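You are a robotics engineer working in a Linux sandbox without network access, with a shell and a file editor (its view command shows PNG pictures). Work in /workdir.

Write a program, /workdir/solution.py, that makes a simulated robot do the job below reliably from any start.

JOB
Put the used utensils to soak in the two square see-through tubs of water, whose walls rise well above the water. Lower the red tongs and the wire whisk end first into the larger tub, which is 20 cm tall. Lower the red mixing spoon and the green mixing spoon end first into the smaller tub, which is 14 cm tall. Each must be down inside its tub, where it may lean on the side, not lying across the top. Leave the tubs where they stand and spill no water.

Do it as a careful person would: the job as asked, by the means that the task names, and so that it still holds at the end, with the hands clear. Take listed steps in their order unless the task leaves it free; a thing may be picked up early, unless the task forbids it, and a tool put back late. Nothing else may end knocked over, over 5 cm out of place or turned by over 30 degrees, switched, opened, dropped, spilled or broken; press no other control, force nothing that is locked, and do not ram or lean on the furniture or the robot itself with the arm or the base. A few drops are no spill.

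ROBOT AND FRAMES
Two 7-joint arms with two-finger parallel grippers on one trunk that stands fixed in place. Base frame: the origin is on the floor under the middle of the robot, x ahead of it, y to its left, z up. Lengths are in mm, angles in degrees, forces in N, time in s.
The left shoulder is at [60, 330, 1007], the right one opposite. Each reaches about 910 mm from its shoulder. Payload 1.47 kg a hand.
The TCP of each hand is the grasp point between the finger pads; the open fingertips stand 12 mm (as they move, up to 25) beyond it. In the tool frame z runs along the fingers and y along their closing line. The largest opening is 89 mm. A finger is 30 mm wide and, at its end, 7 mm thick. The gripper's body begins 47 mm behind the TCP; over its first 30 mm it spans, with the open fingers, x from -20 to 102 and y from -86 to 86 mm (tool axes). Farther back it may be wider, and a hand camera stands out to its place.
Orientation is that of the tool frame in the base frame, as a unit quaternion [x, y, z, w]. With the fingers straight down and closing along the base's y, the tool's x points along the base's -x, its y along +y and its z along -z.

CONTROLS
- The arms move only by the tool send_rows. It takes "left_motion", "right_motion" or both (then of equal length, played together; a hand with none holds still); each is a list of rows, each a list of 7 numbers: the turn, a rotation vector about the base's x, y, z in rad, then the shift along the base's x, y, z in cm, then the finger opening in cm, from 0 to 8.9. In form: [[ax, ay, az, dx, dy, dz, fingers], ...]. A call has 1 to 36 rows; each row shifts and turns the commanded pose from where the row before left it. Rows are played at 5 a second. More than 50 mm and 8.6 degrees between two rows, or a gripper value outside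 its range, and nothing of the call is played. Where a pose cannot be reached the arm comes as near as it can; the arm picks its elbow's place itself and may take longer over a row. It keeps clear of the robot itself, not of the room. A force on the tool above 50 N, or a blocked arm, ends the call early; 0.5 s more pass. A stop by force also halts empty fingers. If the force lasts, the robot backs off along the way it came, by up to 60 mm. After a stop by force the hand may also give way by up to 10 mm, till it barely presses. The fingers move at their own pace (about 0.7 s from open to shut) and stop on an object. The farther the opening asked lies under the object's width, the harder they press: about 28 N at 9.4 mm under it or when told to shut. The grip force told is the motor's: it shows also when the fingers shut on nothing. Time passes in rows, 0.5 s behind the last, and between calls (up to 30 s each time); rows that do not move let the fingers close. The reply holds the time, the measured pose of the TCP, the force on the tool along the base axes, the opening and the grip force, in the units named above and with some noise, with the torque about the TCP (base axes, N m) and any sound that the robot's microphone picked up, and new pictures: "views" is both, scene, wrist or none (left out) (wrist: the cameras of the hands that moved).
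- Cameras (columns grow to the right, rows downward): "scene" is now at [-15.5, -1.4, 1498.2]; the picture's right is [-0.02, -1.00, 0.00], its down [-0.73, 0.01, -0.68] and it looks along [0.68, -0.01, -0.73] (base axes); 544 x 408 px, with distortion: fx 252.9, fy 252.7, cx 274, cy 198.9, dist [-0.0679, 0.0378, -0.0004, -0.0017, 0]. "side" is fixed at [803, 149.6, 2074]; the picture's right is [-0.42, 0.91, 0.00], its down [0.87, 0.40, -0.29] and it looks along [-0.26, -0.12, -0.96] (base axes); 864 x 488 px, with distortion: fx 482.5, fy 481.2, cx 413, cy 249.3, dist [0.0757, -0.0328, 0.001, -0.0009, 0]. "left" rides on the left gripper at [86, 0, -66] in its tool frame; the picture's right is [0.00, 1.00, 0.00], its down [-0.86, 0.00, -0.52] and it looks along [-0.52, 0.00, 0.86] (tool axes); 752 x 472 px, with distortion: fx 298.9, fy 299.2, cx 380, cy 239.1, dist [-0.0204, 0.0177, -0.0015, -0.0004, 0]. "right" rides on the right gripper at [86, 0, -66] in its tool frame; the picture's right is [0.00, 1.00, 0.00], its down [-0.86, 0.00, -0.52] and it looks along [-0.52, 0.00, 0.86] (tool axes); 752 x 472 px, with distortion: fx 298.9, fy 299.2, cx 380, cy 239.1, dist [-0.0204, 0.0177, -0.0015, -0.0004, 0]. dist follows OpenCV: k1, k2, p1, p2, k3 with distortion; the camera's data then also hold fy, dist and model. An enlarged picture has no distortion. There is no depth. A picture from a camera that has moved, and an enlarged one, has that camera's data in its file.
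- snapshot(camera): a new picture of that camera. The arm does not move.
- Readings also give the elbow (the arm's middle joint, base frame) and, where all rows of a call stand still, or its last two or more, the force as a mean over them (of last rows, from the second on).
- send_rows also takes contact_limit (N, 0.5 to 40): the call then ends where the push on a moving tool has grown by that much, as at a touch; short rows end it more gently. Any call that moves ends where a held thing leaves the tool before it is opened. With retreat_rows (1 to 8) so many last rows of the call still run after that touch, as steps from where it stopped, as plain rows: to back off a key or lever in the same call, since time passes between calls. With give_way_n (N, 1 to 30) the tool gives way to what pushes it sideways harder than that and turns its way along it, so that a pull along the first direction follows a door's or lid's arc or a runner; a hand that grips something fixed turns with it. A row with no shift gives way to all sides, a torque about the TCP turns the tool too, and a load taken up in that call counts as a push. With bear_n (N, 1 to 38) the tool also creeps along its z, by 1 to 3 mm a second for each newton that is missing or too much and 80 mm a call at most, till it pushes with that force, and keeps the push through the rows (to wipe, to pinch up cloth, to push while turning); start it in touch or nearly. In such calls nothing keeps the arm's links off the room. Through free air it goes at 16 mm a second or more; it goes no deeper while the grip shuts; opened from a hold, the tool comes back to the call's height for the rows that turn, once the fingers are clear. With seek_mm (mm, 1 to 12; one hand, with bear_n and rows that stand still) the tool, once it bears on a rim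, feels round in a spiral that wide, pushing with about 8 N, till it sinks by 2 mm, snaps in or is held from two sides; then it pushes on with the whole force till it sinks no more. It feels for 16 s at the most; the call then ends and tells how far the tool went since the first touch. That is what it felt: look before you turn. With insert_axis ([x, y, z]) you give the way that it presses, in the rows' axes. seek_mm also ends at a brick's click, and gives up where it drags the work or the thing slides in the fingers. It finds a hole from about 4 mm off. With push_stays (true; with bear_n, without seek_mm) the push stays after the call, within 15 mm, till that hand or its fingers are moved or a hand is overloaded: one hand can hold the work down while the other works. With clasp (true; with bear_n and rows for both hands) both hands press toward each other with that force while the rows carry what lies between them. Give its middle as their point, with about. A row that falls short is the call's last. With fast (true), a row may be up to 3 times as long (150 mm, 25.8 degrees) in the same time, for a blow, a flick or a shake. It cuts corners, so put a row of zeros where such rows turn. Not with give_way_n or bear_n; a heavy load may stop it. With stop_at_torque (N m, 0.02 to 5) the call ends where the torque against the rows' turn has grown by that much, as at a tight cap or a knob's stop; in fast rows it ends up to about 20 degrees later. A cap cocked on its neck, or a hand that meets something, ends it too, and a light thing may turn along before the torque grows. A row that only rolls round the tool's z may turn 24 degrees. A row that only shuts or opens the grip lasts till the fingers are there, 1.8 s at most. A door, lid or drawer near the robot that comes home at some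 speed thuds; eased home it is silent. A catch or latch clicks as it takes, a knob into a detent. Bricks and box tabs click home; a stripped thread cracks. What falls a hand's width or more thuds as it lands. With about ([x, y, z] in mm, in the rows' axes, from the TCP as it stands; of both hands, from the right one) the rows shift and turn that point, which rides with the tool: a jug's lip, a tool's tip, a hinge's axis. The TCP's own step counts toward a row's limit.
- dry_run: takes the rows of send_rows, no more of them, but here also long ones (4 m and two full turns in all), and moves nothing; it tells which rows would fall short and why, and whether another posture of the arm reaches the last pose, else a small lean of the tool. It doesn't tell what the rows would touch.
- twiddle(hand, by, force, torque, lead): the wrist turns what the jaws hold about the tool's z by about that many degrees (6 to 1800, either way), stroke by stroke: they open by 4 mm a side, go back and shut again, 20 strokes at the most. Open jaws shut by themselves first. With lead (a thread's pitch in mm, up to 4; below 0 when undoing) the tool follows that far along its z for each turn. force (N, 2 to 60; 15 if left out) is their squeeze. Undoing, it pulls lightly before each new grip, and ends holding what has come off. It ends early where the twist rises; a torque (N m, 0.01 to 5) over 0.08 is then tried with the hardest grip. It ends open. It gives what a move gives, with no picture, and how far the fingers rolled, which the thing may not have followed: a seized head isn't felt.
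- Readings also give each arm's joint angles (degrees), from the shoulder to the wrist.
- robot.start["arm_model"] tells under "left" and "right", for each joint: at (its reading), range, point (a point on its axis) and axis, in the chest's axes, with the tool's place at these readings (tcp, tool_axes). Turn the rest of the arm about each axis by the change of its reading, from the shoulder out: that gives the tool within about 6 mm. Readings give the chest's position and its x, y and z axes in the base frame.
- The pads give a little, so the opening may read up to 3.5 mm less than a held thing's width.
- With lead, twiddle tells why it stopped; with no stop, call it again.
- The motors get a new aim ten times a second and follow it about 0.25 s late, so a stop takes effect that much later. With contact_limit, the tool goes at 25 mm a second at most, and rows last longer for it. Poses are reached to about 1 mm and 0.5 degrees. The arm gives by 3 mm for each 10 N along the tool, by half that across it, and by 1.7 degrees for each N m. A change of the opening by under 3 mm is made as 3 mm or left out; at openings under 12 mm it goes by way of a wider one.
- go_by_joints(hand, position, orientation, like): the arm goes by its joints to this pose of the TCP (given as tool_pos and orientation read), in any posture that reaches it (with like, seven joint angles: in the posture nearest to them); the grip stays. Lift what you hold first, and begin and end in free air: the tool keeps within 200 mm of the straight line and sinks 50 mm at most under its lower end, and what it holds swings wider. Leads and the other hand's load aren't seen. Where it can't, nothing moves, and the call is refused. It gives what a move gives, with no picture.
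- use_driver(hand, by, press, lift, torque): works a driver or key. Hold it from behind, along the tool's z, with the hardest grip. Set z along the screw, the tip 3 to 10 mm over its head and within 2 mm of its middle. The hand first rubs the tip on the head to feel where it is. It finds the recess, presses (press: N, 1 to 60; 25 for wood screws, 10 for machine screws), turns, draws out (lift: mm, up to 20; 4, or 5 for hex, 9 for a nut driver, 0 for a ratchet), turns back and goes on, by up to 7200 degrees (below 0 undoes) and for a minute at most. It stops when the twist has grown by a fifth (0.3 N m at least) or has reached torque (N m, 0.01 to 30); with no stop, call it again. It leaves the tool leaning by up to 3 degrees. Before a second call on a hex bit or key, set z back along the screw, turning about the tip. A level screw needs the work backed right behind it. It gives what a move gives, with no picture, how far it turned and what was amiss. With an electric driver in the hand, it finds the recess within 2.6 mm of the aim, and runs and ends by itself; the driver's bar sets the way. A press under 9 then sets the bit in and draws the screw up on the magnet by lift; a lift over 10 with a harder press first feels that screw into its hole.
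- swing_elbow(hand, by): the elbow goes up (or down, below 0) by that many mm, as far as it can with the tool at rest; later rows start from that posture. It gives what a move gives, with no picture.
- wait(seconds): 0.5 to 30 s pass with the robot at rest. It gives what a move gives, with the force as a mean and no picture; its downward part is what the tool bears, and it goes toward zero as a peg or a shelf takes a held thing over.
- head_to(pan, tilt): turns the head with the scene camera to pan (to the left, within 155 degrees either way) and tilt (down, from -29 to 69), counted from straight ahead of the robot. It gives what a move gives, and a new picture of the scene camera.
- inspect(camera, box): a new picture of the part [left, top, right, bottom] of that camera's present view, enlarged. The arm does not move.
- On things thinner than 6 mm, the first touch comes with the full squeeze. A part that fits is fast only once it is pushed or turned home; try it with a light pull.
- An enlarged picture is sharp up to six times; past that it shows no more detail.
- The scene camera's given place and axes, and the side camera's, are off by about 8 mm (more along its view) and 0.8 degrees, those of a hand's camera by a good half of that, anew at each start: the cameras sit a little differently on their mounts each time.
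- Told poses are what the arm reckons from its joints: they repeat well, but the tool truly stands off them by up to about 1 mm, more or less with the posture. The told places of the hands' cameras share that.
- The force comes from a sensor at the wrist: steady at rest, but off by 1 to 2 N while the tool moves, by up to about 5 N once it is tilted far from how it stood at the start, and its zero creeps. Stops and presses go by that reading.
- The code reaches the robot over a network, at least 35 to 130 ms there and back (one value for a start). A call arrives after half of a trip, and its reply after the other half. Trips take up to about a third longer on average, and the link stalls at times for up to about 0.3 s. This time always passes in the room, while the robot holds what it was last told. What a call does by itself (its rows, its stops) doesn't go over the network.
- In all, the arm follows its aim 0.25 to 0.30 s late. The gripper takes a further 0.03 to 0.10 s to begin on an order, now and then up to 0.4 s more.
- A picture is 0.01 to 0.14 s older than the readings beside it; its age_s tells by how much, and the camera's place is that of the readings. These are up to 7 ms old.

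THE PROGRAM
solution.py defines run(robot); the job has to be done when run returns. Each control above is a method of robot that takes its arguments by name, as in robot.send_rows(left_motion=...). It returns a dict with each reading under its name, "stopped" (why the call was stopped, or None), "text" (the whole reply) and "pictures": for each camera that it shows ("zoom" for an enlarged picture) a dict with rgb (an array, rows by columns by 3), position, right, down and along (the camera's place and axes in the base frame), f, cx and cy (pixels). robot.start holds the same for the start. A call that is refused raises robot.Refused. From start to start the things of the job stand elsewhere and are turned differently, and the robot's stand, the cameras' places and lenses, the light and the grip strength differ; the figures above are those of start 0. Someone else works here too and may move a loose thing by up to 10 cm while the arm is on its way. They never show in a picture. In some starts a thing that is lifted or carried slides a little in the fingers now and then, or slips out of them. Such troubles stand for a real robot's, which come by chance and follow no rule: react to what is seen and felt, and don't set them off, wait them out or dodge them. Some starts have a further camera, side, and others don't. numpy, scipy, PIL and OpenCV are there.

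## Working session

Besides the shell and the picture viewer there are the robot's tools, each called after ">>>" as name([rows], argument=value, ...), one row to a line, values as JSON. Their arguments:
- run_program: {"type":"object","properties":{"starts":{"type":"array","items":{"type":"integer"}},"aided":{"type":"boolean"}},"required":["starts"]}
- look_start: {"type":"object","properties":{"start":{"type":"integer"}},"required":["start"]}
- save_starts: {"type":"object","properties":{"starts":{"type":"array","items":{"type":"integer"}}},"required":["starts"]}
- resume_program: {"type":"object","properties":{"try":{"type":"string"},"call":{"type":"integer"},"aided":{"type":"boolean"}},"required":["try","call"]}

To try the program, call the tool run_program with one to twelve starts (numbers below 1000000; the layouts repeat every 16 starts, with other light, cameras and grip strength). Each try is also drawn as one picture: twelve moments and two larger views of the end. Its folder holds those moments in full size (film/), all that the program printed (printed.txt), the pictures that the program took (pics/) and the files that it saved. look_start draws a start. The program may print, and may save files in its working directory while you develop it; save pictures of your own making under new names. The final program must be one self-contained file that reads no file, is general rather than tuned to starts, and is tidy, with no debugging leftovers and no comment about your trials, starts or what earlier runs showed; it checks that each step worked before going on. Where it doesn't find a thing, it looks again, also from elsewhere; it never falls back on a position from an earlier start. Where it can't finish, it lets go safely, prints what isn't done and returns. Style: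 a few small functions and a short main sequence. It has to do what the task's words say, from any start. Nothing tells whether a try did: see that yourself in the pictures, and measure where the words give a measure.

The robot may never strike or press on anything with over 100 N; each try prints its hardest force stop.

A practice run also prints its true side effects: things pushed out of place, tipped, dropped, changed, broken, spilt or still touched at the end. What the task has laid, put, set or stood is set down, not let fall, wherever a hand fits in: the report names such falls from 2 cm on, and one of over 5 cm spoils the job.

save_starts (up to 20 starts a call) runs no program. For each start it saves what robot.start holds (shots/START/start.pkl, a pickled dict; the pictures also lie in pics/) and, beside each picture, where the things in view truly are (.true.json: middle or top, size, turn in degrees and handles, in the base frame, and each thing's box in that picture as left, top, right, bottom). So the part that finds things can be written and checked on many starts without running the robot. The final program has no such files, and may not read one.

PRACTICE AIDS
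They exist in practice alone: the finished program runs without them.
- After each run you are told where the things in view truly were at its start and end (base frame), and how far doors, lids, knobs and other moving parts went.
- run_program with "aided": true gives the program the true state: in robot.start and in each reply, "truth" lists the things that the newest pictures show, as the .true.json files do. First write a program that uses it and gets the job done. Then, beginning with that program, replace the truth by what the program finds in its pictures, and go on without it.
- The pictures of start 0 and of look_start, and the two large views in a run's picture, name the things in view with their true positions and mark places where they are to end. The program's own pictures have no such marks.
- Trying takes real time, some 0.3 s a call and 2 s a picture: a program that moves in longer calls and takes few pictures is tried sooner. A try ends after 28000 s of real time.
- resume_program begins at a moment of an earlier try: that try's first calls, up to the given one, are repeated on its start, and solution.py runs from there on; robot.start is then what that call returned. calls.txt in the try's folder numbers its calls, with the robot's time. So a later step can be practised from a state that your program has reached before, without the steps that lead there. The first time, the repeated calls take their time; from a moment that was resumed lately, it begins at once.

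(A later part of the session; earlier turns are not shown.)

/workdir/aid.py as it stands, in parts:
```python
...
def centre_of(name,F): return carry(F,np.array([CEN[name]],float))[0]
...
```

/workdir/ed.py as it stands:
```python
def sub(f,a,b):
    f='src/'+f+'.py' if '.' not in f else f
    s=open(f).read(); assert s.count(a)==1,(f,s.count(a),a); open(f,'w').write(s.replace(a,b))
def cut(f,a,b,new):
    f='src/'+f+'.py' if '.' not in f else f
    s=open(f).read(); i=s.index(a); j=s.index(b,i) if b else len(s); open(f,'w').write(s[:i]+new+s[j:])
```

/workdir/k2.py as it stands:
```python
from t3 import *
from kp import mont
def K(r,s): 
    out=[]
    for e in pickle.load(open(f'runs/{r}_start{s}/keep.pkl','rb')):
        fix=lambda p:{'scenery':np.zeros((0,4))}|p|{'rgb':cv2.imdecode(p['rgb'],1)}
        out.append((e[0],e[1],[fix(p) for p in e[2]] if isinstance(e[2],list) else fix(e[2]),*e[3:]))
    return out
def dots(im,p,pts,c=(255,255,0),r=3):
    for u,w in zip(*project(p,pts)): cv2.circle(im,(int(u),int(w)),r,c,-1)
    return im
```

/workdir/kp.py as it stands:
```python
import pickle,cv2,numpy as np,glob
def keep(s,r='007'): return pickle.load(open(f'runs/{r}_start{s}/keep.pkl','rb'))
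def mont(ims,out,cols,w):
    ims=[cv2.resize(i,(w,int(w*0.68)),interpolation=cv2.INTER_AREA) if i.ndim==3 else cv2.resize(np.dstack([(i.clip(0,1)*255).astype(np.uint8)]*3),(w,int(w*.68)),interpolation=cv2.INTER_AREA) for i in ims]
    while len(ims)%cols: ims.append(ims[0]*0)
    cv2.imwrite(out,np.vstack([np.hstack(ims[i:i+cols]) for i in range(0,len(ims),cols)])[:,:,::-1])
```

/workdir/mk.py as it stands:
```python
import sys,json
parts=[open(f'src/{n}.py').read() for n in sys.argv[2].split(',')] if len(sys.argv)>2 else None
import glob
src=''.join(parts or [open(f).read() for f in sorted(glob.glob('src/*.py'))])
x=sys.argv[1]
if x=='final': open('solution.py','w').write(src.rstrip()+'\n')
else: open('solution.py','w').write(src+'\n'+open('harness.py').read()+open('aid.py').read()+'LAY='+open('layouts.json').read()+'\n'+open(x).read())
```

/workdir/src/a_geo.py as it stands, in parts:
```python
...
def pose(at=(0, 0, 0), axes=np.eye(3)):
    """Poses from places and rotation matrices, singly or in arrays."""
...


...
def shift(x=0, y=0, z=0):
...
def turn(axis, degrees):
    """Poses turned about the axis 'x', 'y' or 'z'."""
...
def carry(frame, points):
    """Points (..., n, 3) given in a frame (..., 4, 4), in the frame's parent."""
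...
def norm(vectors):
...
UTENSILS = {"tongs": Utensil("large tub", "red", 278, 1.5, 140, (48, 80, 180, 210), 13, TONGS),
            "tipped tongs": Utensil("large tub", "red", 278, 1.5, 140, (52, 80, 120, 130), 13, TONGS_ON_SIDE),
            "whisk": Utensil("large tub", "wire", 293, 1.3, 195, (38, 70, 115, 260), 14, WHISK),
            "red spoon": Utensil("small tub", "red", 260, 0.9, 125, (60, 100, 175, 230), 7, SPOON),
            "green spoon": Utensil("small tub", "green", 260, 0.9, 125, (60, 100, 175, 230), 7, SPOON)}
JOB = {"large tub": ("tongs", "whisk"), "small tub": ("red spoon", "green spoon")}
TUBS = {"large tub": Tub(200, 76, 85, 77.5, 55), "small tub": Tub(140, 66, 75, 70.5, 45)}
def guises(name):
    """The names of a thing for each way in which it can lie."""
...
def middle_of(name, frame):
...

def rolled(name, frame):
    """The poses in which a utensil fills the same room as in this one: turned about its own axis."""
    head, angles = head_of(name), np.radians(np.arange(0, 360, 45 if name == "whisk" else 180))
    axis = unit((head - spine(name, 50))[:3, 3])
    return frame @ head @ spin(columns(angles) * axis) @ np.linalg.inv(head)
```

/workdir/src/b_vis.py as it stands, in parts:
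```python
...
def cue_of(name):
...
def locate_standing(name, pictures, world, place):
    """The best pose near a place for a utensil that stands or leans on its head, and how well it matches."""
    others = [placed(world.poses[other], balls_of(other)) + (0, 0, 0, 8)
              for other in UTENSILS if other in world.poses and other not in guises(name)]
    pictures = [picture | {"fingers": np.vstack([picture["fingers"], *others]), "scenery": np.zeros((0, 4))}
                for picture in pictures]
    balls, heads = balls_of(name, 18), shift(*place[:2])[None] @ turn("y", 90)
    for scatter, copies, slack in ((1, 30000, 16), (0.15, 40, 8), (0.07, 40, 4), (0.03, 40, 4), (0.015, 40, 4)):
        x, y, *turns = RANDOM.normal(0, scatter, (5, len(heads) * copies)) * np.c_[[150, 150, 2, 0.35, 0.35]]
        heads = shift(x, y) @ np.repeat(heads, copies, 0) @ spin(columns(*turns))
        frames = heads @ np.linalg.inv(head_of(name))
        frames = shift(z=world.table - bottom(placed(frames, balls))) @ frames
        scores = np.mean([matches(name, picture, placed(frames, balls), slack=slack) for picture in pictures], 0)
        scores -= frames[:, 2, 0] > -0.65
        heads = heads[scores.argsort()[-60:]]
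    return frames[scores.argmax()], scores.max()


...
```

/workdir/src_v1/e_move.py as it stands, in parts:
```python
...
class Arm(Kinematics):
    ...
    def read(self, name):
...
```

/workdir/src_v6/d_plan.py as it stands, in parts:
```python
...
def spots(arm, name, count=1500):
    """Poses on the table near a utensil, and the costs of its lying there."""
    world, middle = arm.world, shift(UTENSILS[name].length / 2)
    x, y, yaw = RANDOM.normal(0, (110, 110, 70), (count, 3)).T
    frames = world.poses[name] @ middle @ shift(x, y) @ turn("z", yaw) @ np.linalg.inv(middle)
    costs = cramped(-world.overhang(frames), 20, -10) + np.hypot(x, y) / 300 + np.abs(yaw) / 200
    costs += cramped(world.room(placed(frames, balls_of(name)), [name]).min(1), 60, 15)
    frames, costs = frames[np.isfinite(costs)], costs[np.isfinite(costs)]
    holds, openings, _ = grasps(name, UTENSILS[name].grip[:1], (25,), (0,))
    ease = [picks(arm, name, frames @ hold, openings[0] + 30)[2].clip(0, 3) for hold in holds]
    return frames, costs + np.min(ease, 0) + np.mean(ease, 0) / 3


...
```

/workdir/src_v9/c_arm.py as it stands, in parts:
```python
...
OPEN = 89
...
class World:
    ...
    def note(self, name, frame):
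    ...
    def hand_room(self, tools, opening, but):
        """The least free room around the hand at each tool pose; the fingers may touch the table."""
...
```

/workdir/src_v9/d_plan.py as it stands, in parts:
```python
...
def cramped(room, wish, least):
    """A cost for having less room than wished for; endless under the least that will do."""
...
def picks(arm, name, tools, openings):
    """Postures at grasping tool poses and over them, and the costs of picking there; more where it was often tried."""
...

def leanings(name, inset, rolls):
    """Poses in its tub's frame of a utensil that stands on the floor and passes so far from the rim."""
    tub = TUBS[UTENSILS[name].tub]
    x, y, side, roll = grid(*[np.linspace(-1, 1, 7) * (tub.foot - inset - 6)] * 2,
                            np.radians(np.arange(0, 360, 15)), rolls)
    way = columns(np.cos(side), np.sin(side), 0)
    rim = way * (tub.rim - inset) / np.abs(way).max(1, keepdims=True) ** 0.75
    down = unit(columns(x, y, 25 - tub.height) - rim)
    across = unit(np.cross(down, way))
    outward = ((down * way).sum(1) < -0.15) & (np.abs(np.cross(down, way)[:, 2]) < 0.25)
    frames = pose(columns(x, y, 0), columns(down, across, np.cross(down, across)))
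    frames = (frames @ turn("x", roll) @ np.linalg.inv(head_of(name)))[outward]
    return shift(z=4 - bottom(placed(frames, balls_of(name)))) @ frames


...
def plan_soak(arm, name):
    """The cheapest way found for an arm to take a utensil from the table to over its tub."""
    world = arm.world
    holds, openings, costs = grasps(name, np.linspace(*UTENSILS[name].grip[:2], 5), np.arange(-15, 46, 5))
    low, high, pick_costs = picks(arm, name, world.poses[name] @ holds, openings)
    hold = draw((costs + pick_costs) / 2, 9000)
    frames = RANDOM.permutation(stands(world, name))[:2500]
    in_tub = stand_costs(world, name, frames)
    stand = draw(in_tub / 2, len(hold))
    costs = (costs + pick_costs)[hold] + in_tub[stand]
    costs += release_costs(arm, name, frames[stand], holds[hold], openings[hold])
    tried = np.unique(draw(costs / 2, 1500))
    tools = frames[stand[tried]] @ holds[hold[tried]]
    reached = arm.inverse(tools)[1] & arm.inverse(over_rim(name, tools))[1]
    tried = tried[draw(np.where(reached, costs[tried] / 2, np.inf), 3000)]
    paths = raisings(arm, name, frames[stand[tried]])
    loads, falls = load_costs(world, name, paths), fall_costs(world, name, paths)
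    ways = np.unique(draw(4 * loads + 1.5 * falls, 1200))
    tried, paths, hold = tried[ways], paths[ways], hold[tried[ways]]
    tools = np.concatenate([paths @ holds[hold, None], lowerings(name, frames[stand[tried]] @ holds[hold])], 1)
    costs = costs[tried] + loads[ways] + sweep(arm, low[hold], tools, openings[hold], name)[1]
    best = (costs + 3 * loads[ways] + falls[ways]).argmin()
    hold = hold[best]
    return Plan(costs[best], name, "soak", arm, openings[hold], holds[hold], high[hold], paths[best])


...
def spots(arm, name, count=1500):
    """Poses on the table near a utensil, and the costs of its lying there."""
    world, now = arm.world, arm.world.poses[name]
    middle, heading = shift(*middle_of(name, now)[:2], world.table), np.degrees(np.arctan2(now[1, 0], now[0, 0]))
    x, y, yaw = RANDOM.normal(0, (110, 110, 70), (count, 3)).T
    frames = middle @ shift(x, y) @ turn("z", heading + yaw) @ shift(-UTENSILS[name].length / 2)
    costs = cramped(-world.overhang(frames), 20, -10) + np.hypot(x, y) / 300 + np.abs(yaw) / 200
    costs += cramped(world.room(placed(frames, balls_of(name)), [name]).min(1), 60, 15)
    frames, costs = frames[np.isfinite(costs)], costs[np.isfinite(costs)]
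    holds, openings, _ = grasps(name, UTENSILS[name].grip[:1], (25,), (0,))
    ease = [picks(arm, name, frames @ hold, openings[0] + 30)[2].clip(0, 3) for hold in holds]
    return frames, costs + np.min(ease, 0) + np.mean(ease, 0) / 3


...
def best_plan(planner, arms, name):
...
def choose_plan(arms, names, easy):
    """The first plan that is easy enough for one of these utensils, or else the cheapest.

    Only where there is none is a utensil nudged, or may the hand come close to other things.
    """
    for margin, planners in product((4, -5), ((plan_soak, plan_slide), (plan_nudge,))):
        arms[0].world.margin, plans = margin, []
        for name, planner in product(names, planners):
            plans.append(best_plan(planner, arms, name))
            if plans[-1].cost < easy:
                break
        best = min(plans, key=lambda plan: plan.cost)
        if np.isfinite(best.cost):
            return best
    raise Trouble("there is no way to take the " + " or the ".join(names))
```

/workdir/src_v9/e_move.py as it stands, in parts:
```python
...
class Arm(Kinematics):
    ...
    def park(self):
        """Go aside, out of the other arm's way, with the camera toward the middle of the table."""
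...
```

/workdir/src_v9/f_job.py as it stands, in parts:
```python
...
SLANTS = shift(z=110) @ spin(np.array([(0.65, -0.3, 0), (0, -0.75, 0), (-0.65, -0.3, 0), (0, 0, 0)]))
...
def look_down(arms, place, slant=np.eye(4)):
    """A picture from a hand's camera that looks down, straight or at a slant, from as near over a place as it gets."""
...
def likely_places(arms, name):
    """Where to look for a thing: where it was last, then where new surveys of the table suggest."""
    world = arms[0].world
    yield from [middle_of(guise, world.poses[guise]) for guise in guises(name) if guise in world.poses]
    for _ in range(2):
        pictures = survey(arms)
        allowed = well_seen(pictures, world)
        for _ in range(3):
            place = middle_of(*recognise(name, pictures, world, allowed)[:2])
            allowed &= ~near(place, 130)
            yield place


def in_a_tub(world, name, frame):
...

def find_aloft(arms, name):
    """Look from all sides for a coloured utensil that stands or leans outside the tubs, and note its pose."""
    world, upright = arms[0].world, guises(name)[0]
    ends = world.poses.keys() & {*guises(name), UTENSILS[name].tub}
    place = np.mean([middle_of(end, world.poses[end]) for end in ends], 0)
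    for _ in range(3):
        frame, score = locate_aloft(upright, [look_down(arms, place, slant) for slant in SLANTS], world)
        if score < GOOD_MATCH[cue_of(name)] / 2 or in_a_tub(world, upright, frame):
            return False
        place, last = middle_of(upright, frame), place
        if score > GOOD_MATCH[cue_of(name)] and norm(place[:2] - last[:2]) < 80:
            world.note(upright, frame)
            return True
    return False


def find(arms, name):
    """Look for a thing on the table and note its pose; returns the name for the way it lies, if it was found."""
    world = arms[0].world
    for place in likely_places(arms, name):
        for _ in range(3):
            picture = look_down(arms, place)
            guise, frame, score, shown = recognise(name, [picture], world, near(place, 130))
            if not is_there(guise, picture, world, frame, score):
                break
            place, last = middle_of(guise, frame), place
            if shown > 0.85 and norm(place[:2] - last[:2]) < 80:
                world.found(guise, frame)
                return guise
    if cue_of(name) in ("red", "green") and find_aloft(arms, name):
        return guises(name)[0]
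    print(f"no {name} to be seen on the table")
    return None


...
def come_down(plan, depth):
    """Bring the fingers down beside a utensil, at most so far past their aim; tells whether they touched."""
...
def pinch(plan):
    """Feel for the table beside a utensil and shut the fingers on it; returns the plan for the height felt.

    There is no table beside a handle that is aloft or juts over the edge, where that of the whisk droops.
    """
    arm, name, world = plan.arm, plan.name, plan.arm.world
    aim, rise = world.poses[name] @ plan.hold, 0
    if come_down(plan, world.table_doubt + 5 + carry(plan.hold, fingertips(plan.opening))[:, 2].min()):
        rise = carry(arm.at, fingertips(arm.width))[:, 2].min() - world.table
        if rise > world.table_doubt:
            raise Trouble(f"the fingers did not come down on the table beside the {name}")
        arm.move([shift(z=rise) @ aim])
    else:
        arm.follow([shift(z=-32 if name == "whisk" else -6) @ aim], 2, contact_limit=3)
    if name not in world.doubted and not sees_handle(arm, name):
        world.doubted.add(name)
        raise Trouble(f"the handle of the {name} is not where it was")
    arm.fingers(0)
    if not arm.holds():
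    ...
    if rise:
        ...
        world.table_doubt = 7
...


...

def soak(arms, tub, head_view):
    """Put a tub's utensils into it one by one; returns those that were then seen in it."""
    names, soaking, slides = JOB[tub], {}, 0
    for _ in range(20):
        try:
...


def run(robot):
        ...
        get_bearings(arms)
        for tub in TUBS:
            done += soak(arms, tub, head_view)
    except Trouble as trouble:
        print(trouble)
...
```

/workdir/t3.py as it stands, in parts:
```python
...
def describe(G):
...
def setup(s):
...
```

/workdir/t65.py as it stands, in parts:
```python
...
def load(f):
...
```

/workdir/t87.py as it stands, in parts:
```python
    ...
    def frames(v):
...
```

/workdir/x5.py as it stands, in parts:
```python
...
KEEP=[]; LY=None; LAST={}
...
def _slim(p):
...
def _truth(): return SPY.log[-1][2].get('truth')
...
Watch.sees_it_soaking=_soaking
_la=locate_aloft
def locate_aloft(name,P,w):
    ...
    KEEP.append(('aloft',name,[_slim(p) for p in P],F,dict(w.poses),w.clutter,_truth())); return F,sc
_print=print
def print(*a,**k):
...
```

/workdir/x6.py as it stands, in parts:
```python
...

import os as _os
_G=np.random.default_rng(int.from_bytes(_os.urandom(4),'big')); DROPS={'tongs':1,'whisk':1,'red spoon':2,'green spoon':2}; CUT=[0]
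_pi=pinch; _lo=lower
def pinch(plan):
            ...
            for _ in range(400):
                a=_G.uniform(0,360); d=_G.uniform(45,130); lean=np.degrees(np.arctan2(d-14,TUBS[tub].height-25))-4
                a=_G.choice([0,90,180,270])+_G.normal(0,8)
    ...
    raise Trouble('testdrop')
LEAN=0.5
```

```bash
cd /workdir && python3 - <<'E'
from ed import *
sub('a_geo','''def rolled(name, frame):''','''def is_standing(frames):
    """Whether a utensil at these poses is head down and fairly upright."""
    return frames[..., 2, 0] < -0.65


def rolled(name, frame):''')
sub('b_vis','        scores -= frames[:, 2, 0] > -0.65\n','        scores -= ~is_standing(frames)\n')
sub('d_plan','''np.arange(-15, 46, 5))
    low, high, pick_costs = picks(arm, name, world.poses[name] @ holds, openings)
''','''np.arange(-15, 46, 5))
    if is_standing(world.poses[name]):
        openings = (openings + 24).clip(0, OPEN)
        costs += closing_costs(arm, name, world.poses[name] @ holds)
    low, high, pick_costs = picks(arm, name, world.poses[name] @ holds, openings)
''')
sub('d_plan','''def leanings(name, inset, rolls):''','''def closing_costs(arm, name, tools):
    """The costs of the room that the fingers have as they close; they must not catch the wall of a tub."""
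    rooms = [arm.world.hand_room(tools, opening, [name, arm.side]) for opening in (22, 44, 66)]
    return cramped(np.min(rooms, 0), 20, 2)


def leanings(name, inset, rolls):''')
sub('d_plan','''        for name, planner in product(names, planners):
            plans.append(best_plan(planner, arms, name))
''','''        for name, planner in product(names, planners):
            plans.append(best_plan(plan_soak if is_standing(world.poses[name]) else planner, arms, name))
''')
sub('d_plan','''    for margin, planners in product((4, -5), ((plan_soak, plan_slide), (plan_nudge,))):
        arms[0].world.margin, plans = margin, []
''','''    world = arms[0].world
    for margin, planners in product((4, -5), ((plan_soak, plan_slide), (plan_nudge,))):
        world.margin, plans = margin, []
''')
sub('d_plan','''    world, now = arm.world, arm.world.poses[name]
    middle, heading = shift(*middle_of(name, now)[:2], world.table), np.degrees(np.arctan2(now[1, 0], now[0, 0]))
''','''    world, middle = arm.world, shift(UTENSILS[name].length / 2)
''')
sub('d_plan','''    frames = middle @ shift(x, y) @ turn("z", heading + yaw) @ shift(-UTENSILS[name].length / 2)
''','''    frames = world.poses[name] @ middle @ shift(x, y) @ turn("z", yaw) @ np.linalg.inv(middle)
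''')
cut('f_job','def find_aloft(arms, name):','def find(arms','''def find_standing(arms, name):
    """Look from all sides for a utensil that stands or leans outside the tubs, and note its pose."""
    world, upright = arms[0].world, guises(name)[0]
    ends = world.poses.keys() & {*guises(name), UTENSILS[name].tub}
    place = np.mean([middle_of(end, world.poses[end]) for end in ends], 0)

    def cost(frame):
        world.note(upright, frame)
        return best_plan(plan_soak, arms, upright).cost

    for _ in range(3):
        frame, score = locate_standing(upright, [look_down(arms, place, slant) for slant in SLANTS], world, place)
        if score < 0.05 or in_a_tub(world, upright, frame):
            return False
        place, last = middle_of(upright, frame), place
        if score > (0.36 if name == "whisk" else 0.14) and norm(place[:2] - last[:2]) < 60:
            for arm in arms:
                arm.park()
            world.note(upright, min(rolled(upright, frame), key=cost))
            return True
    return False


''')
sub('f_job','    if cue_of(name) in ("red", "green") and find_aloft(arms, name):','    if name in UTENSILS and find_standing(arms, name):')
sub('f_job','''    There is no table beside a handle that is aloft or juts over the edge, where that of the whisk droops.''','''    There is no table beside a handle that stands up or juts over the edge, where that of the whisk droops.''')
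sub('f_job','''    if come_down(plan, world.table_doubt + 5 + carry(''','''    if is_standing(world.poses[name]):
        come_down(plan, 0)
    elif come_down(plan, world.table_doubt + 5 + carry(''')
sub('f_job','''def soak(arms, tub, head_view):
    """Put a tub's utensils into it one by one; returns those that were then seen in it."""
    names, soaking, slides = JOB[tub], {}, 0
    for _ in range(20):''','''def soak(arms, names, tub, head_view):
    """Put utensils into their tub one by one; returns those that were then seen in it."""
    soaking, slides = {}, 0
    for _ in range(12):''')
sub('f_job','''        for tub in TUBS:
            done += soak(arms, tub, head_view)
''','''        for tub, _ in product(TUBS, range(2)):
            done += soak(arms, [name for name in JOB[tub] if name not in done], tub, head_view)
''')
E
awk 'length>120{print FILENAME": "FNR}' src/*.py; sed -n '/^def soak/,$p' src/f_job.py; sed -n '/^def choose_plan/,$p' src/d_plan.py
```

```text
def soak(arms, names, tub, head_view):
    """Put utensils into their tub one by one; returns those that were then seen in it."""
    soaking, slides = {}, 0
    for _ in range(12):
        try:
            names = [guise for name in names if (guise := find(arms, name))]
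            if not names or not (still_there(arms, tub) or find(arms, tub)):
                break
            for arm in arms:
                arm.park()
            plan = choose_plan(arms, names, easy=3 + slides / 2)
            slides = 0 if plan.act == "soak" else slides + 1
            watch = Watch(next(arm for arm in arms if arm is not plan.arm), plan.name, head_view)
            went_well = carry_out(plan, watch)
            plan.arm.park()
            soaking[plan.name] = plan.act == "soak" and watch.sees_it_soaking(went_well)
            if went_well and soaking[plan.name]:
                names.remove(plan.name)
        except Trouble as trouble:
            print(trouble)
    return [guises(name)[0] for name in soaking if soaking[name] and name not in names]


def run(robot):
    world, done = World(), []
    arms = [Arm(robot, side, world) for side in ("left", "right")]
    try:
        head_view = call(robot, "head_to", pan=0, tilt=40)["pictures"]["scene"]
        get_bearings(arms)
        for tub, _ in product(TUBS, range(2)):
            done += soak(arms, [name for name in JOB[tub] if name not in done], tub, head_view)
    except Trouble as trouble:
        print(trouble)
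    undone = [name for name in sum(JOB.values(), ()) if name not in done]
    print("Not seen in their tubs: " + ", ".join(undone) if undone else "All four utensils are soaking.")
def choose_plan(arms, names, easy):
    """The first plan that is easy enough for one of these utensils, or else the cheapest.

    Only where there is none is a utensil nudged, or may the hand come close to other things.
    """
    world = arms[0].world
    for margin, planners in product((4, -5), ((plan_soak, plan_slide), (plan_nudge,))):
        world.margin, plans = margin, []
        for name, planner in product(names, planners):
            plans.append(best_plan(plan_soak if is_standing(world.poses[name]) else planner, arms, name))
            if plans[-1].cost < easy:
                break
        best = min(plans, key=lambda plan: plan.cost)
        if np.isfinite(best.cost):
            return best
    raise Trouble("there is no way to take the " + " or the ".join(names))
```

```bash
cd /workdir && python3 - <<'E'
from ed import *
sub('d_plan','''    Only where there is none is a utensil nudged, or may the hand come close to other things.
''','''    Only where there is none is a utensil nudged, or may the hand come close to other things.
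    One that stands is never slid or nudged.
''')
s=open('x5.py').read()
a=s.index('_la=locate_aloft'); b=s.index('_print=print')
s=s[:a]+'''_la=locate_standing
def locate_standing(name,P,w,pl):
    t0=_t.process_time(); F,sc=_la(name,P,w,pl); say('ALOFT',name,'%.2f'%sc,centre_of(name,F),'x',F[:3,0]*100,'z',F[:3,2]*100,'%.0fs'%(_t.process_time()-t0))
    KEEP.append(('aloft',name,[_slim(p) for p in P],F,dict(w.poses),w.clutter,_truth())); return F,sc
'''+s[b:]
open('x5.py','w').write(s)
x6=open('x6.py').read(); h=x6[x6.index('import os as _os'):]
h=h.replace("'red spoon':2,'green spoon':2","'red spoon':0,'green spoon':0").replace('LEAN=0.5','LEAN=1\nJOB["small tub"]=()').replace('d=_G.uniform(45,130);','d=D0+_G.uniform(-15,15);').replace('            Fs=[]\n','            Fs=[]; D0=_G.uniform(70,140)\n')
open('x8.py','w').write(s+'\n'+h)
E
cat > t89.py <<'E'
from k2 import *
import glob
np.set_printoptions(precision=1,suppress=True,linewidth=200)
for f in sorted(glob.glob('stand_*.pkl'))[int(sys.argv[1])::2]:
    name,F,poses,cl,s=pickle.load(open(f,'rb')); w,arms=setup(s%16); w.poses=poses; w.clutter=cl; out=[]; t0=time.time()
    for G in rolled(name,F):
        w.note(name,G); out.append(best_plan(plan_soak,arms,name))
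    p=min(out,key=lambda p:p.cost)
    print(s,name,np.array([p.cost for p in out]),describe(p.hold) if p.arm else '','%.0fs'%(time.time()-t0),flush=True)
E
(python3 t89.py 0 > o0.txt 2>&1 & python3 t89.py 1 > o1.txt 2>&1; wait); cat o0.txt o1.txt
```

```text
177 whisk [2.3 2.3 inf inf inf 2.7 2.4 2.6] s 55 t 25 r  0 front 48s
178 whisk [inf inf inf 4.6 2.7 inf inf inf] s 54 t 40 r  0 front 10s
181 tongs [1.5 inf] s 49 t 35 r  0 back  16s
182 tongs [inf  1.] s 49 t 15 r  0 back  20s
185 whisk [1.8 inf inf 2.  2.2 2.4 2.1 2.1] s 47 t 20 r  0 back  35s
188 tongs [inf 1.8] s 49 t 25 r  0 front 25s
178 tongs [1.2 4.8] s 48 t 40 r  0 back  19s
179 tongs [inf  2.] s 49 t 15 r  0 back  18s
181 whisk [11.   2.   2.2  2.6  2.3  2.4  inf  inf] s 39 t 25 r  0 back  72s
185 tongs [1.5 inf] s 49 t 25 r  0 back  29s
186 tongs [inf 1.9] s 81 t 30 r  0 back  7s
```

```bash
cd /workdir && python3 mk.py x8.py && python3 -c "import solution" && cp -r src src_v10
```

```text
(no output)
```

>>> run_program(starts=[235,236,237,238,239,243], aided=true)

```text
start 235: the program ran to its end; ended at 584 s after 261 calls; force stops 0; side effects: none; picture: runs/035_start235/film.png
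truly, at the start (base frame, mm): tongs middle [652.0, 264.0, 875.0], turned 5.0 degrees; whisk middle [592.0, 477.0, 888.0], turned 84.0 degrees; mixing spoon middle [514.0, -221.0, 869.0], turned -3.0 degrees; mixing spoon middle [455.0, -361.0, 869.0], turned 160.0 degrees; clear tub middle [511.0, 106.0, 960.0], turned 14.0 degrees
truly, at the end (base frame, mm): tongs middle [513.0, 45.0, 1003.0], turned 152.0 degrees; whisk middle [564.0, 127.0, 1009.0], turned -165.0 degrees; mixing spoon middle [514.0, -221.0, 869.0], turned -3.0 degrees; mixing spoon middle [455.0, -361.0, 869.0], turned 160.0 degrees
All four utensils are soaking.

start 236: the program ran to its end; ended at 716 s after 300 calls; force stops 0; side effects: none; picture: runs/035_start236/film.png
truly, at the start (base frame, mm): tongs middle [645.0, 275.0, 875.0], turned 0.0 degrees; whisk middle [645.0, 400.0, 888.0], turned -156.0 degrees; mixing spoon middle [589.0, -253.0, 869.0], turned -171.0 degrees; mixing spoon middle [690.0, -386.0, 869.0], turned 24.0 degrees
truly, at the end (base frame, mm): tongs middle [701.0, 76.0, 999.0], turned -15.0 degrees; whisk middle [617.0, 152.0, 991.0], turned 172.0 degrees; mixing spoon middle [589.0, -253.0, 869.0], turned -171.0 degrees; mixing spoon middle [690.0, -386.0, 869.0], turned 24.0 degrees; clear tub middle [761.0, 107.0, 960.0], turned -9.0 degrees
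CRASH  "solution.py", line 383, in locate_standing
    scores = np.mean([matches(name, picture, placed(frames, balls), slack=slack) for picture in pictures], 0)
                      ~~~~~~~^^^^^^^^^^^^^^^^^^^^^^^^^^^^^^^^^^^^^^^^^^^^^^^^^^^
TypeError: matches() got an unexpected keyword argument 'slack'

start 237: the program ran to its end; ended at 254 s after 134 calls; force stops 0; side effects: none; picture: runs/035_start237/film.png
truly, at the start (base frame, mm): tongs middle [587.0, 309.0, 875.0], turned -172.0 degrees; whisk middle [550.0, 645.0, 888.0], turned -98.0 degrees; mixing spoon middle [532.0, -80.0, 869.0], turned 85.0 degrees; mixing spoon middle [762.0, -303.0, 869.0], turned 177.0 degrees
truly, at the end (base frame, mm): tongs middle [570.0, 182.0, 991.0], turned 157.0 degrees; whisk middle [550.0, 645.0, 888.0], turned -98.0 degrees; mixing spoon middle [532.0, -80.0, 869.0], turned 85.0 degrees; mixing spoon middle [762.0, -303.0, 869.0], turned 177.0 degrees; clear tub middle [704.0, 151.0, 960.0], turned -88.0 degrees
CRASH  "solution.py", line 383, in locate_standing
    scores = np.mean([matches(name, picture, placed(frames, balls), slack=slack) for picture in pictures], 0)
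                      ~~~~~~~^^^^^^^^^^^^^^^^^^^^^^^^^^^^^^^^^^^^^^^^^^^^^^^^^^^
TypeError: matches() got an unexpected keyword argument 'slack'

start 238: the program ran to its end; ended at 289 s after 143 calls; force stops 0; side effects: none; picture: runs/035_start238/film.png
truly, at the start (base frame, mm): tongs middle [535.0, 355.0, 875.0], turned 5.0 degrees; whisk middle [555.0, 607.0, 888.0], turned -68.0 degrees; mixing spoon middle [560.0, -190.0, 869.0], turned 0.0 degrees; mixing spoon middle [674.0, -262.0, 869.0], turned 177.0 degrees; clear tub middle [601.0, -33.0, 930.0], turned 90.0 degrees
truly, at the end (base frame, mm): tongs middle [510.0, 290.0, 985.0], turned 133.0 degrees; whisk middle [555.0, 607.0, 888.0], turned -68.0 degrees; mixing spoon middle [560.0, -190.0, 869.0], turned 0.0 degrees; mixing spoon middle [674.0, -262.0, 869.0], turned 177.0 degrees; clear tub middle [607.0, 177.0, 960.0], turned 150.0 degrees
CRASH  "solution.py", line 383, in locate_standing
    scores = np.mean([matches(name, picture, placed(frames, balls), slack=slack) for picture in pictures], 0)
                      ~~~~~~~^^^^^^^^^^^^^^^^^^^^^^^^^^^^^^^^^^^^^^^^^^^^^^^^^^^
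TypeError: matches() got an unexpected keyword argument 'slack'

start 239: the program ran to its end; ended at 255 s after 127 calls; force stops 0; side effects: none; picture: runs/035_start239/film.png
truly, at the start (base frame, mm): tongs middle [624.0, 263.0, 875.0], turned 12.0 degrees; whisk middle [549.0, 592.0, 888.0], turned 150.0 degrees; mixing spoon middle [624.0, -244.0, 869.0], turned 0.0 degrees; mixing spoon middle [639.0, -388.0, 869.0], turned 28.0 degrees
truly, at the end (base frame, mm): tongs middle [552.0, 214.0, 991.0], turned 107.0 degrees; whisk middle [549.0, 592.0, 888.0], turned 150.0 degrees; mixing spoon middle [624.0, -244.0, 869.0], turned 0.0 degrees; mixing spoon middle [639.0, -388.0, 869.0], turned 28.0 degrees; clear tub middle [630.0, 100.0, 960.0], turned -90.0 degrees
CRASH  "solution.py", line 383, in locate_standing
    scores = np.mean([matches(name, picture, placed(frames, balls), slack=slack) for picture in pictures], 0)
                      ~~~~~~~^^^^^^^^^^^^^^^^^^^^^^^^^^^^^^^^^^^^^^^^^^^^^^^^^^^
TypeError: matches() got an unexpected keyword argument 'slack'

start 243: the program ran to its end; ended at 305 s after 155 calls; force stops 0; side effects: tongs was dropped, not set down; tongs was let fall 11 cm into its place; picture: runs/035_start243/film.png
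truly, at the start (base frame, mm): tongs middle [811.0, 197.0, 875.0], turned 1.0 degrees; whisk middle [666.0, 436.0, 888.0], turned -74.0 degrees; mixing spoon middle [610.0, -290.0, 869.0], turned 0.0 degrees; mixing spoon middle [635.0, -425.0, 869.0], turned -150.0 degrees
truly, at the end (base frame, mm): tongs middle [781.0, 140.0, 995.0], turned -102.0 degrees; whisk middle [666.0, 436.0, 888.0], turned -74.0 degrees; mixing spoon middle [610.0, -290.0, 869.0], turned 0.0 degrees; mixing spoon middle [635.0, -425.0, 869.0], turned -150.0 degrees; clear tub middle [538.0, 62.0, 960.0], turned 79.0 degrees
CRASH  "solution.py", line 383, in locate_standing
    scores = np.mean([matches(name, picture, placed(frames, balls), slack=slack) for picture in pictures], 0)
                      ~~~~~~~^^^^^^^^^^^^^^^^^^^^^^^^^^^^^^^^^^^^^^^^^^^^^^^^^^^
TypeError: matches() got an unexpected keyword argument 'slack'
```

```bash
cd /workdir && cat x5.py && echo ------- && cat x8.py && echo ------ && cat mk.py && wc -l src/*.py
```

```text
import time as _t, traceback as _tb
RESUMED={}
KEEP=[]; LY=None; LAST={}
def _err(name,F):
    if LY is None or 'tipped' in name: return str(middle_of(name,F)[:2])
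    D=np.linalg.inv(tpose(LY,name))@F; a=np.degrees(np.arctan2(D[1,0],D[0,0]))
    if name in TUBS: a=(a+45)%90-45
    return 'err %.0f %.0f %.0f'%(*(middle_of(name,F)-middle_of(name,tpose(LY,name)))[:2],a)
def _wrap(n,after):
    f=globals()[n]
    def g(*a,**k):
        r=f(*a,**k); after(r,*a,**k); return r
    globals()[n]=g
def _slim(p):
    return {k:(cv2.imencode('.jpg',v,[1,95])[1] if k=='rgb' else v) for k,v in p.items() if k not in('cues','scenery')}
def _truth(): return SPY.log[-1][2].get('truth')
def _loc(r,name,P,w,al):
    say('LOCATE',name,len(P),'score %.2f shown %.2f'%r[1:],_err(name,r[0]))
_wrap('locate',_loc)
_wrap('still_there',lambda r,a,t: r or say('LOST',t))
_wrap('survey',lambda P,a: KEEP.append(('survey','',[_slim(p) for p in P])))
_to=Arm.touch
def _touch(s,P,f):
    r=_to(s,P,f)
    if f==2: say('DOWN %+.0f'%(s.at[2,3]-P[0][2,3]+30),'' if r else 'free')
    return r
Arm.touch=_touch
_wrap('calibrate',lambda r,P,w: say('CALIB',w.table,'%.1f'%r[1]))
def _desc(G):
    z=G[:3,2]; c=G[:3,3]+z*20
    return 's%.0f t%.0f r%.0f %s'%(c[0],np.degrees(np.arcsin(z[0])),np.degrees(np.arctan2(z[1],-z[2])),'back' if G[0,0]<0 else 'front')
_wrap('choose_plan',lambda p,*a,**k: say('PLAN',p.name,p.arm.side,p.act.replace('soak','tub'),'%.1f'%p.cost,_desc(p.hold)))
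_wrap('pinch',lambda r,p: say('PICKED',p.name,'w',p.arm.width,'table %.1f'%p.arm.world.table))
_wrap('likeness',lambda r,*a: r<.6 and say('LIKE %.2f'%r))
_wrap('plan_lowering',lambda F,p,h,s: say('LOWERING',p.name,'lean %.0f'%np.degrees(np.arccos(-F[2,0])),'turn %.0f'%np.degrees(norm(twist(p.arm.at,F@h))),'tool',(F@h)[:3,3],len(s)))
_cl=sees_handle
def sees_handle(arm,name):
    sn=arm.snapshot; box=[]
    def snap(): box.append(sn()); return box[0]
    arm.snapshot=snap; r=_cl(arm,name); del arm.snapshot
    KEEP.append(('lying',name,_slim(box[0]),arm.world.poses[name],arm.at,_truth())); return r
_wp=Watch.pictures
def _pictures(s):
    P=_wp(s); LAST['P']=P; return P
Watch.pictures=_pictures
_m=matches
def matches(*a):
    r=_m(*a); LAST.setdefault('S',[]).append(r); return r
_wh=Watch.hold
def _hold(s,p):
    LAST['S']=[]; h=None
    try:
        h=_wh(s,p); D=np.linalg.inv(p.hold)@h
        say('HOLD',p.name,'swing %.0f slide %.0f'%(np.degrees(np.arctan2(D[0,2],D[2,2])),(p.hold@shift(z=18)-h@shift(z=18))[0,3]),'S',np.max(LAST['S'],1)*100,'w',p.arm.width); return h
    finally: KEEP.append(('hold',p.name,[_slim(x) for x in LAST['P']+s.before],p.arm.at,p.hold,h,s.world.poses[s.tub],_truth()))
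Watch.hold=_hold
_ws=Watch.sees_it_soaking
def _soaking(s,l):
    LAST['S']=[]; r=_ws(s,l); S=np.array(LAST['S']); say('SOAKING',s.name,r,S[:,S.sum(0).argmax()]*100)
    KEEP.append(('soak',s.name,[_slim(x) for x in LAST['P']+s.before],s.world.poses.get(s.name),s.world.poses[s.tub],r,_truth())); return r
Watch.sees_it_soaking=_soaking
_la=locate_standing
def locate_standing(name,P,w,pl):
    t0=_t.process_time(); F,sc=_la(name,P,w,pl); say('ALOFT',name,'%.2f'%sc,centre_of(name,F),'x',F[:3,0]*100,'z',F[:3,2]*100,'%.0fs'%(_t.process_time()-t0))
    KEEP.append(('aloft',name,[_slim(p) for p in P],F,dict(w.poses),w.clutter,_truth())); return F,sc
_print=print
def print(*a,**k):
    if k: return _print(*a,**k)
    say('PRINT',*a)
    if 'seen' in str(a) or 'soaking' in str(a): _print(*a)
_run=run
def run(robot):
    global LY; t0=_t.time()
    np.set_printoptions(suppress=True,precision=0,linewidth=200); robot=Spy(robot)
    if 'left' not in robot.start.get('pictures',{}):
        robot.start['pictures']={c:robot.snapshot(camera=c)['pictures'][c] for c in ('left','right')}
        JOB.update(RESUMED)
    elif 'truth' in robot.start: LY=which(robot.start)
    try: _run(robot)
    except Exception:
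        say(_tb.format_exc()); _print('CRASH',_tb.format_exc()[-300:])
    say('CPU %.0f wall %.0f'%(_t.process_time(),_t.time()-t0)); robot.save(); _pk.dump(KEEP,open('keep.pkl','wb'))
-------
import time as _t, traceback as _tb
RESUMED={}
KEEP=[]; LY=None; LAST={}
def _err(name,F):
    if LY is None or 'tipped' in name: return str(middle_of(name,F)[:2])
    D=np.linalg.inv(tpose(LY,name))@F; a=np.degrees(np.arctan2(D[1,0],D[0,0]))
    if name in TUBS: a=(a+45)%90-45
    return 'err %.0f %.0f %.0f'%(*(middle_of(name,F)-middle_of(name,tpose(LY,name)))[:2],a)
def _wrap(n,after):
    f=globals()[n]
    def g(*a,**k):
        r=f(*a,**k); after(r,*a,**k); return r
    globals()[n]=g
def _slim(p):
    return {k:(cv2.imencode('.jpg',v,[1,95])[1] if k=='rgb' else v) for k,v in p.items() if k not in('cues','scenery')}
def _truth(): return SPY.log[-1][2].get('truth')
def _loc(r,name,P,w,al):
    say('LOCATE',name,len(P),'score %.2f shown %.2f'%r[1:],_err(name,r[0]))
_wrap('locate',_loc)
_wrap('still_there',lambda r,a,t: r or say('LOST',t))
_wrap('survey',lambda P,a: KEEP.append(('survey','',[_slim(p) for p in P])))
_to=Arm.touch
def _touch(s,P,f):
    r=_to(s,P,f)
    if f==2: say('DOWN %+.0f'%(s.at[2,3]-P[0][2,3]+30),'' if r else 'free')
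    return r
Arm.touch=_touch
_wrap('calibrate',lambda r,P,w: say('CALIB',w.table,'%.1f'%r[1]))
def _desc(G):
    z=G[:3,2]; c=G[:3,3]+z*20
    return 's%.0f t%.0f r%.0f %s'%(c[0],np.degrees(np.arcsin(z[0])),np.degrees(np.arctan2(z[1],-z[2])),'back' if G[0,0]<0 else 'front')
_wrap('choose_plan',lambda p,*a,**k: say('PLAN',p.name,p.arm.side,p.act.replace('soak','tub'),'%.1f'%p.cost,_desc(p.hold)))
_wrap('pinch',lambda r,p: say('PICKED',p.name,'w',p.arm.width,'table %.1f'%p.arm.world.table))
_wrap('likeness',lambda r,*a: r<.6 and say('LIKE %.2f'%r))
_wrap('plan_lowering',lambda F,p,h,s: say('LOWERING',p.name,'lean %.0f'%np.degrees(np.arccos(-F[2,0])),'turn %.0f'%np.degrees(norm(twist(p.arm.at,F@h))),'tool',(F@h)[:3,3],len(s)))
_cl=sees_handle
def sees_handle(arm,name):
    sn=arm.snapshot; box=[]
    def snap(): box.append(sn()); return box[0]
    arm.snapshot=snap; r=_cl(arm,name); del arm.snapshot
    KEEP.append(('lying',name,_slim(box[0]),arm.world.poses[name],arm.at,_truth())); return r
_wp=Watch.pictures
def _pictures(s):
    P=_wp(s); LAST['P']=P; return P
Watch.pictures=_pictures
_m=matches
def matches(*a):
    r=_m(*a); LAST.setdefault('S',[]).append(r); return r
_wh=Watch.hold
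def _hold(s,p):
    LAST['S']=[]; h=None
    try:
        h=_wh(s,p); D=np.linalg.inv(p.hold)@h
        say('HOLD',p.name,'swing %.0f slide %.0f'%(np.degrees(np.arctan2(D[0,2],D[2,2])),(p.hold@shift(z=18)-h@shift(z=18))[0,3]),'S',np.max(LAST['S'],1)*100,'w',p.arm.width); return h
    finally: KEEP.append(('hold',p.name,[_slim(x) for x in LAST['P']+s.before],p.arm.at,p.hold,h,s.world.poses[s.tub],_truth()))
Watch.hold=_hold
_ws=Watch.sees_it_soaking
def _soaking(s,l):
    LAST['S']=[]; r=_ws(s,l); S=np.array(LAST['S']); say('SOAKING',s.name,r,S[:,S.sum(0).argmax()]*100)
    KEEP.append(('soak',s.name,[_slim(x) for x in LAST['P']+s.before],s.world.poses.get(s.name),s.world.poses[s.tub],r,_truth())); return r
Watch.sees_it_soaking=_soaking
_la=locate_standing
def locate_standing(name,P,w,pl):
    t0=_t.process_time(); F,sc=_la(name,P,w,pl); say('ALOFT',name,'%.2f'%sc,centre_of(name,F),'x',F[:3,0]*100,'z',F[:3,2]*100,'%.0fs'%(_t.process_time()-t0))
    KEEP.append(('aloft',name,[_slim(p) for p in P],F,dict(w.poses),w.clutter,_truth())); return F,sc
_print=print
def print(*a,**k):
    if k: return _print(*a,**k)
    say('PRINT',*a)
    if 'seen' in str(a) or 'soaking' in str(a): _print(*a)
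_run=run
def run(robot):
    global LY; t0=_t.time()
    np.set_printoptions(suppress=True,precision=0,linewidth=200); robot=Spy(robot)
    if 'left' not in robot.start.get('pictures',{}):
        robot.start['pictures']={c:robot.snapshot(camera=c)['pictures'][c] for c in ('left','right')}
        JOB.update(RESUMED)
    elif 'truth' in robot.start: LY=which(robot.start)
    try: _run(robot)
    except Exception:
        say(_tb.format_exc()); _print('CRASH',_tb.format_exc()[-300:])
    say('CPU %.0f wall %.0f'%(_t.process_time(),_t.time()-t0)); robot.save(); _pk.dump(KEEP,open('keep.pkl','wb'))

import os as _os
_G=np.random.default_rng(int.from_bytes(_os.urandom(4),'big')); DROPS={'tongs':1,'whisk':1,'red spoon':0,'green spoon':0}; CUT=[0]
_pi=pinch; _lo=lower
def pinch(plan):
    plan=_pi(plan); n=guises(plan.name)[0]; CUT[0]=0
    if plan.act=='soak' and DROPS[n]>0:
        DROPS[n]-=1; CUT[0]=1; w=plan.arm.world; P=plan.path; tub=UTENSILS[n].tub; T=w.poses[tub]
        P=blend(P[:-1],P[1:],4).reshape(-1,4,4); H=(P@head_of(n))[:,:3,3]
        if _G.random()<LEAN:
            Fs=[]; D0=_G.uniform(70,140)
            for _ in range(400):
                a=_G.uniform(0,360); d=D0+_G.uniform(-15,15); lean=np.degrees(np.arctan2(d-14,TUBS[tub].height-25))-4
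                a=_G.choice([0,90,180,270])+_G.normal(0,8)
                F=T@turn('z',a)@shift(TUBS[tub].rim+d,_G.uniform(-30,30),34 if n!='whisk' else 38)@turn('y',90-lean)@turn('x',_G.choice([0,180]))@np.linalg.inv(head_of(n))
                if w.room(placed(F,balls_of(n)),[plan.name,plan.arm.side]).min()>0 and w.overhang(F)<0: Fs.append(F)
            if Fs:
                Fs=np.array(Fs); top=plan.path[-1]
                path=np.concatenate([blend(top[None].repeat(len(Fs),0),shift(z=TUBS[tub].height+40)@Fs,5),blend(shift(z=TUBS[tub].height+40)@Fs,Fs,5)],1)
                j=sweep(plan.arm,plan.arm.joints,(plan.path@plan.hold)[None],plan.opening,plan.name)[0][0]
                c=sweep(plan.arm,j,np.concatenate([path@plan.hold,retreats(Fs@plan.hold)],1),plan.opening,plan.name)[1]
                if np.isfinite(c.min()):
                    CUT[0]=2; F=Fs[c.argmin()]; say('TESTLEAN',n,middle_of(n,F),F[:3,0]*100); return plan._replace(path=np.concatenate([plan.path,path[c.argmin()]]))
        rows=np.r_[0,np.maximum(norm(np.diff(H,axis=0)),280*norm(twist(P[:-1],P[1:])))]*(P[:,2,0]<-.6)*(H[:,1]>-330)
        i=_G.choice(len(P),p=rows/rows.sum()); say('TESTDROP',n,'head',H[i]-(0,0,860),'tubdist %.0f'%norm(H[i,:2]-T[:2,3]))
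        return plan._replace(path=np.concatenate([plan.path[:i//4+1],P[i:i+1]]))
    return plan
def lower(plan,watch):
    if not CUT[0]: return _lo(plan,watch)
    plan.arm.fingers(plan.opening)
    if CUT[0]==2: plan.arm.follow(retreats(plan.arm.at))
    raise Trouble('testdrop')
LEAN=1
JOB["small tub"]=()
------
import sys,json
parts=[open(f'src/{n}.py').read() for n in sys.argv[2].split(',')] if len(sys.argv)>2 else None
import glob
src=''.join(parts or [open(f).read() for f in sorted(glob.glob('src/*.py'))])
x=sys.argv[1]
if x=='final': open('solution.py','w').write(src.rstrip()+'\n')
else: open('solution.py','w').write(src+'\n'+open('harness.py').read()+open('aid.py').read()+'LAY='+open('layouts.json').read()+'\n'+open(x).read())
  183 src/a_geo.py
  304 src/b_vis.py
  154 src/c_arm.py
  333 src/d_plan.py
  118 src/e_move.py
  353 src/f_job.py
 1445 total
```

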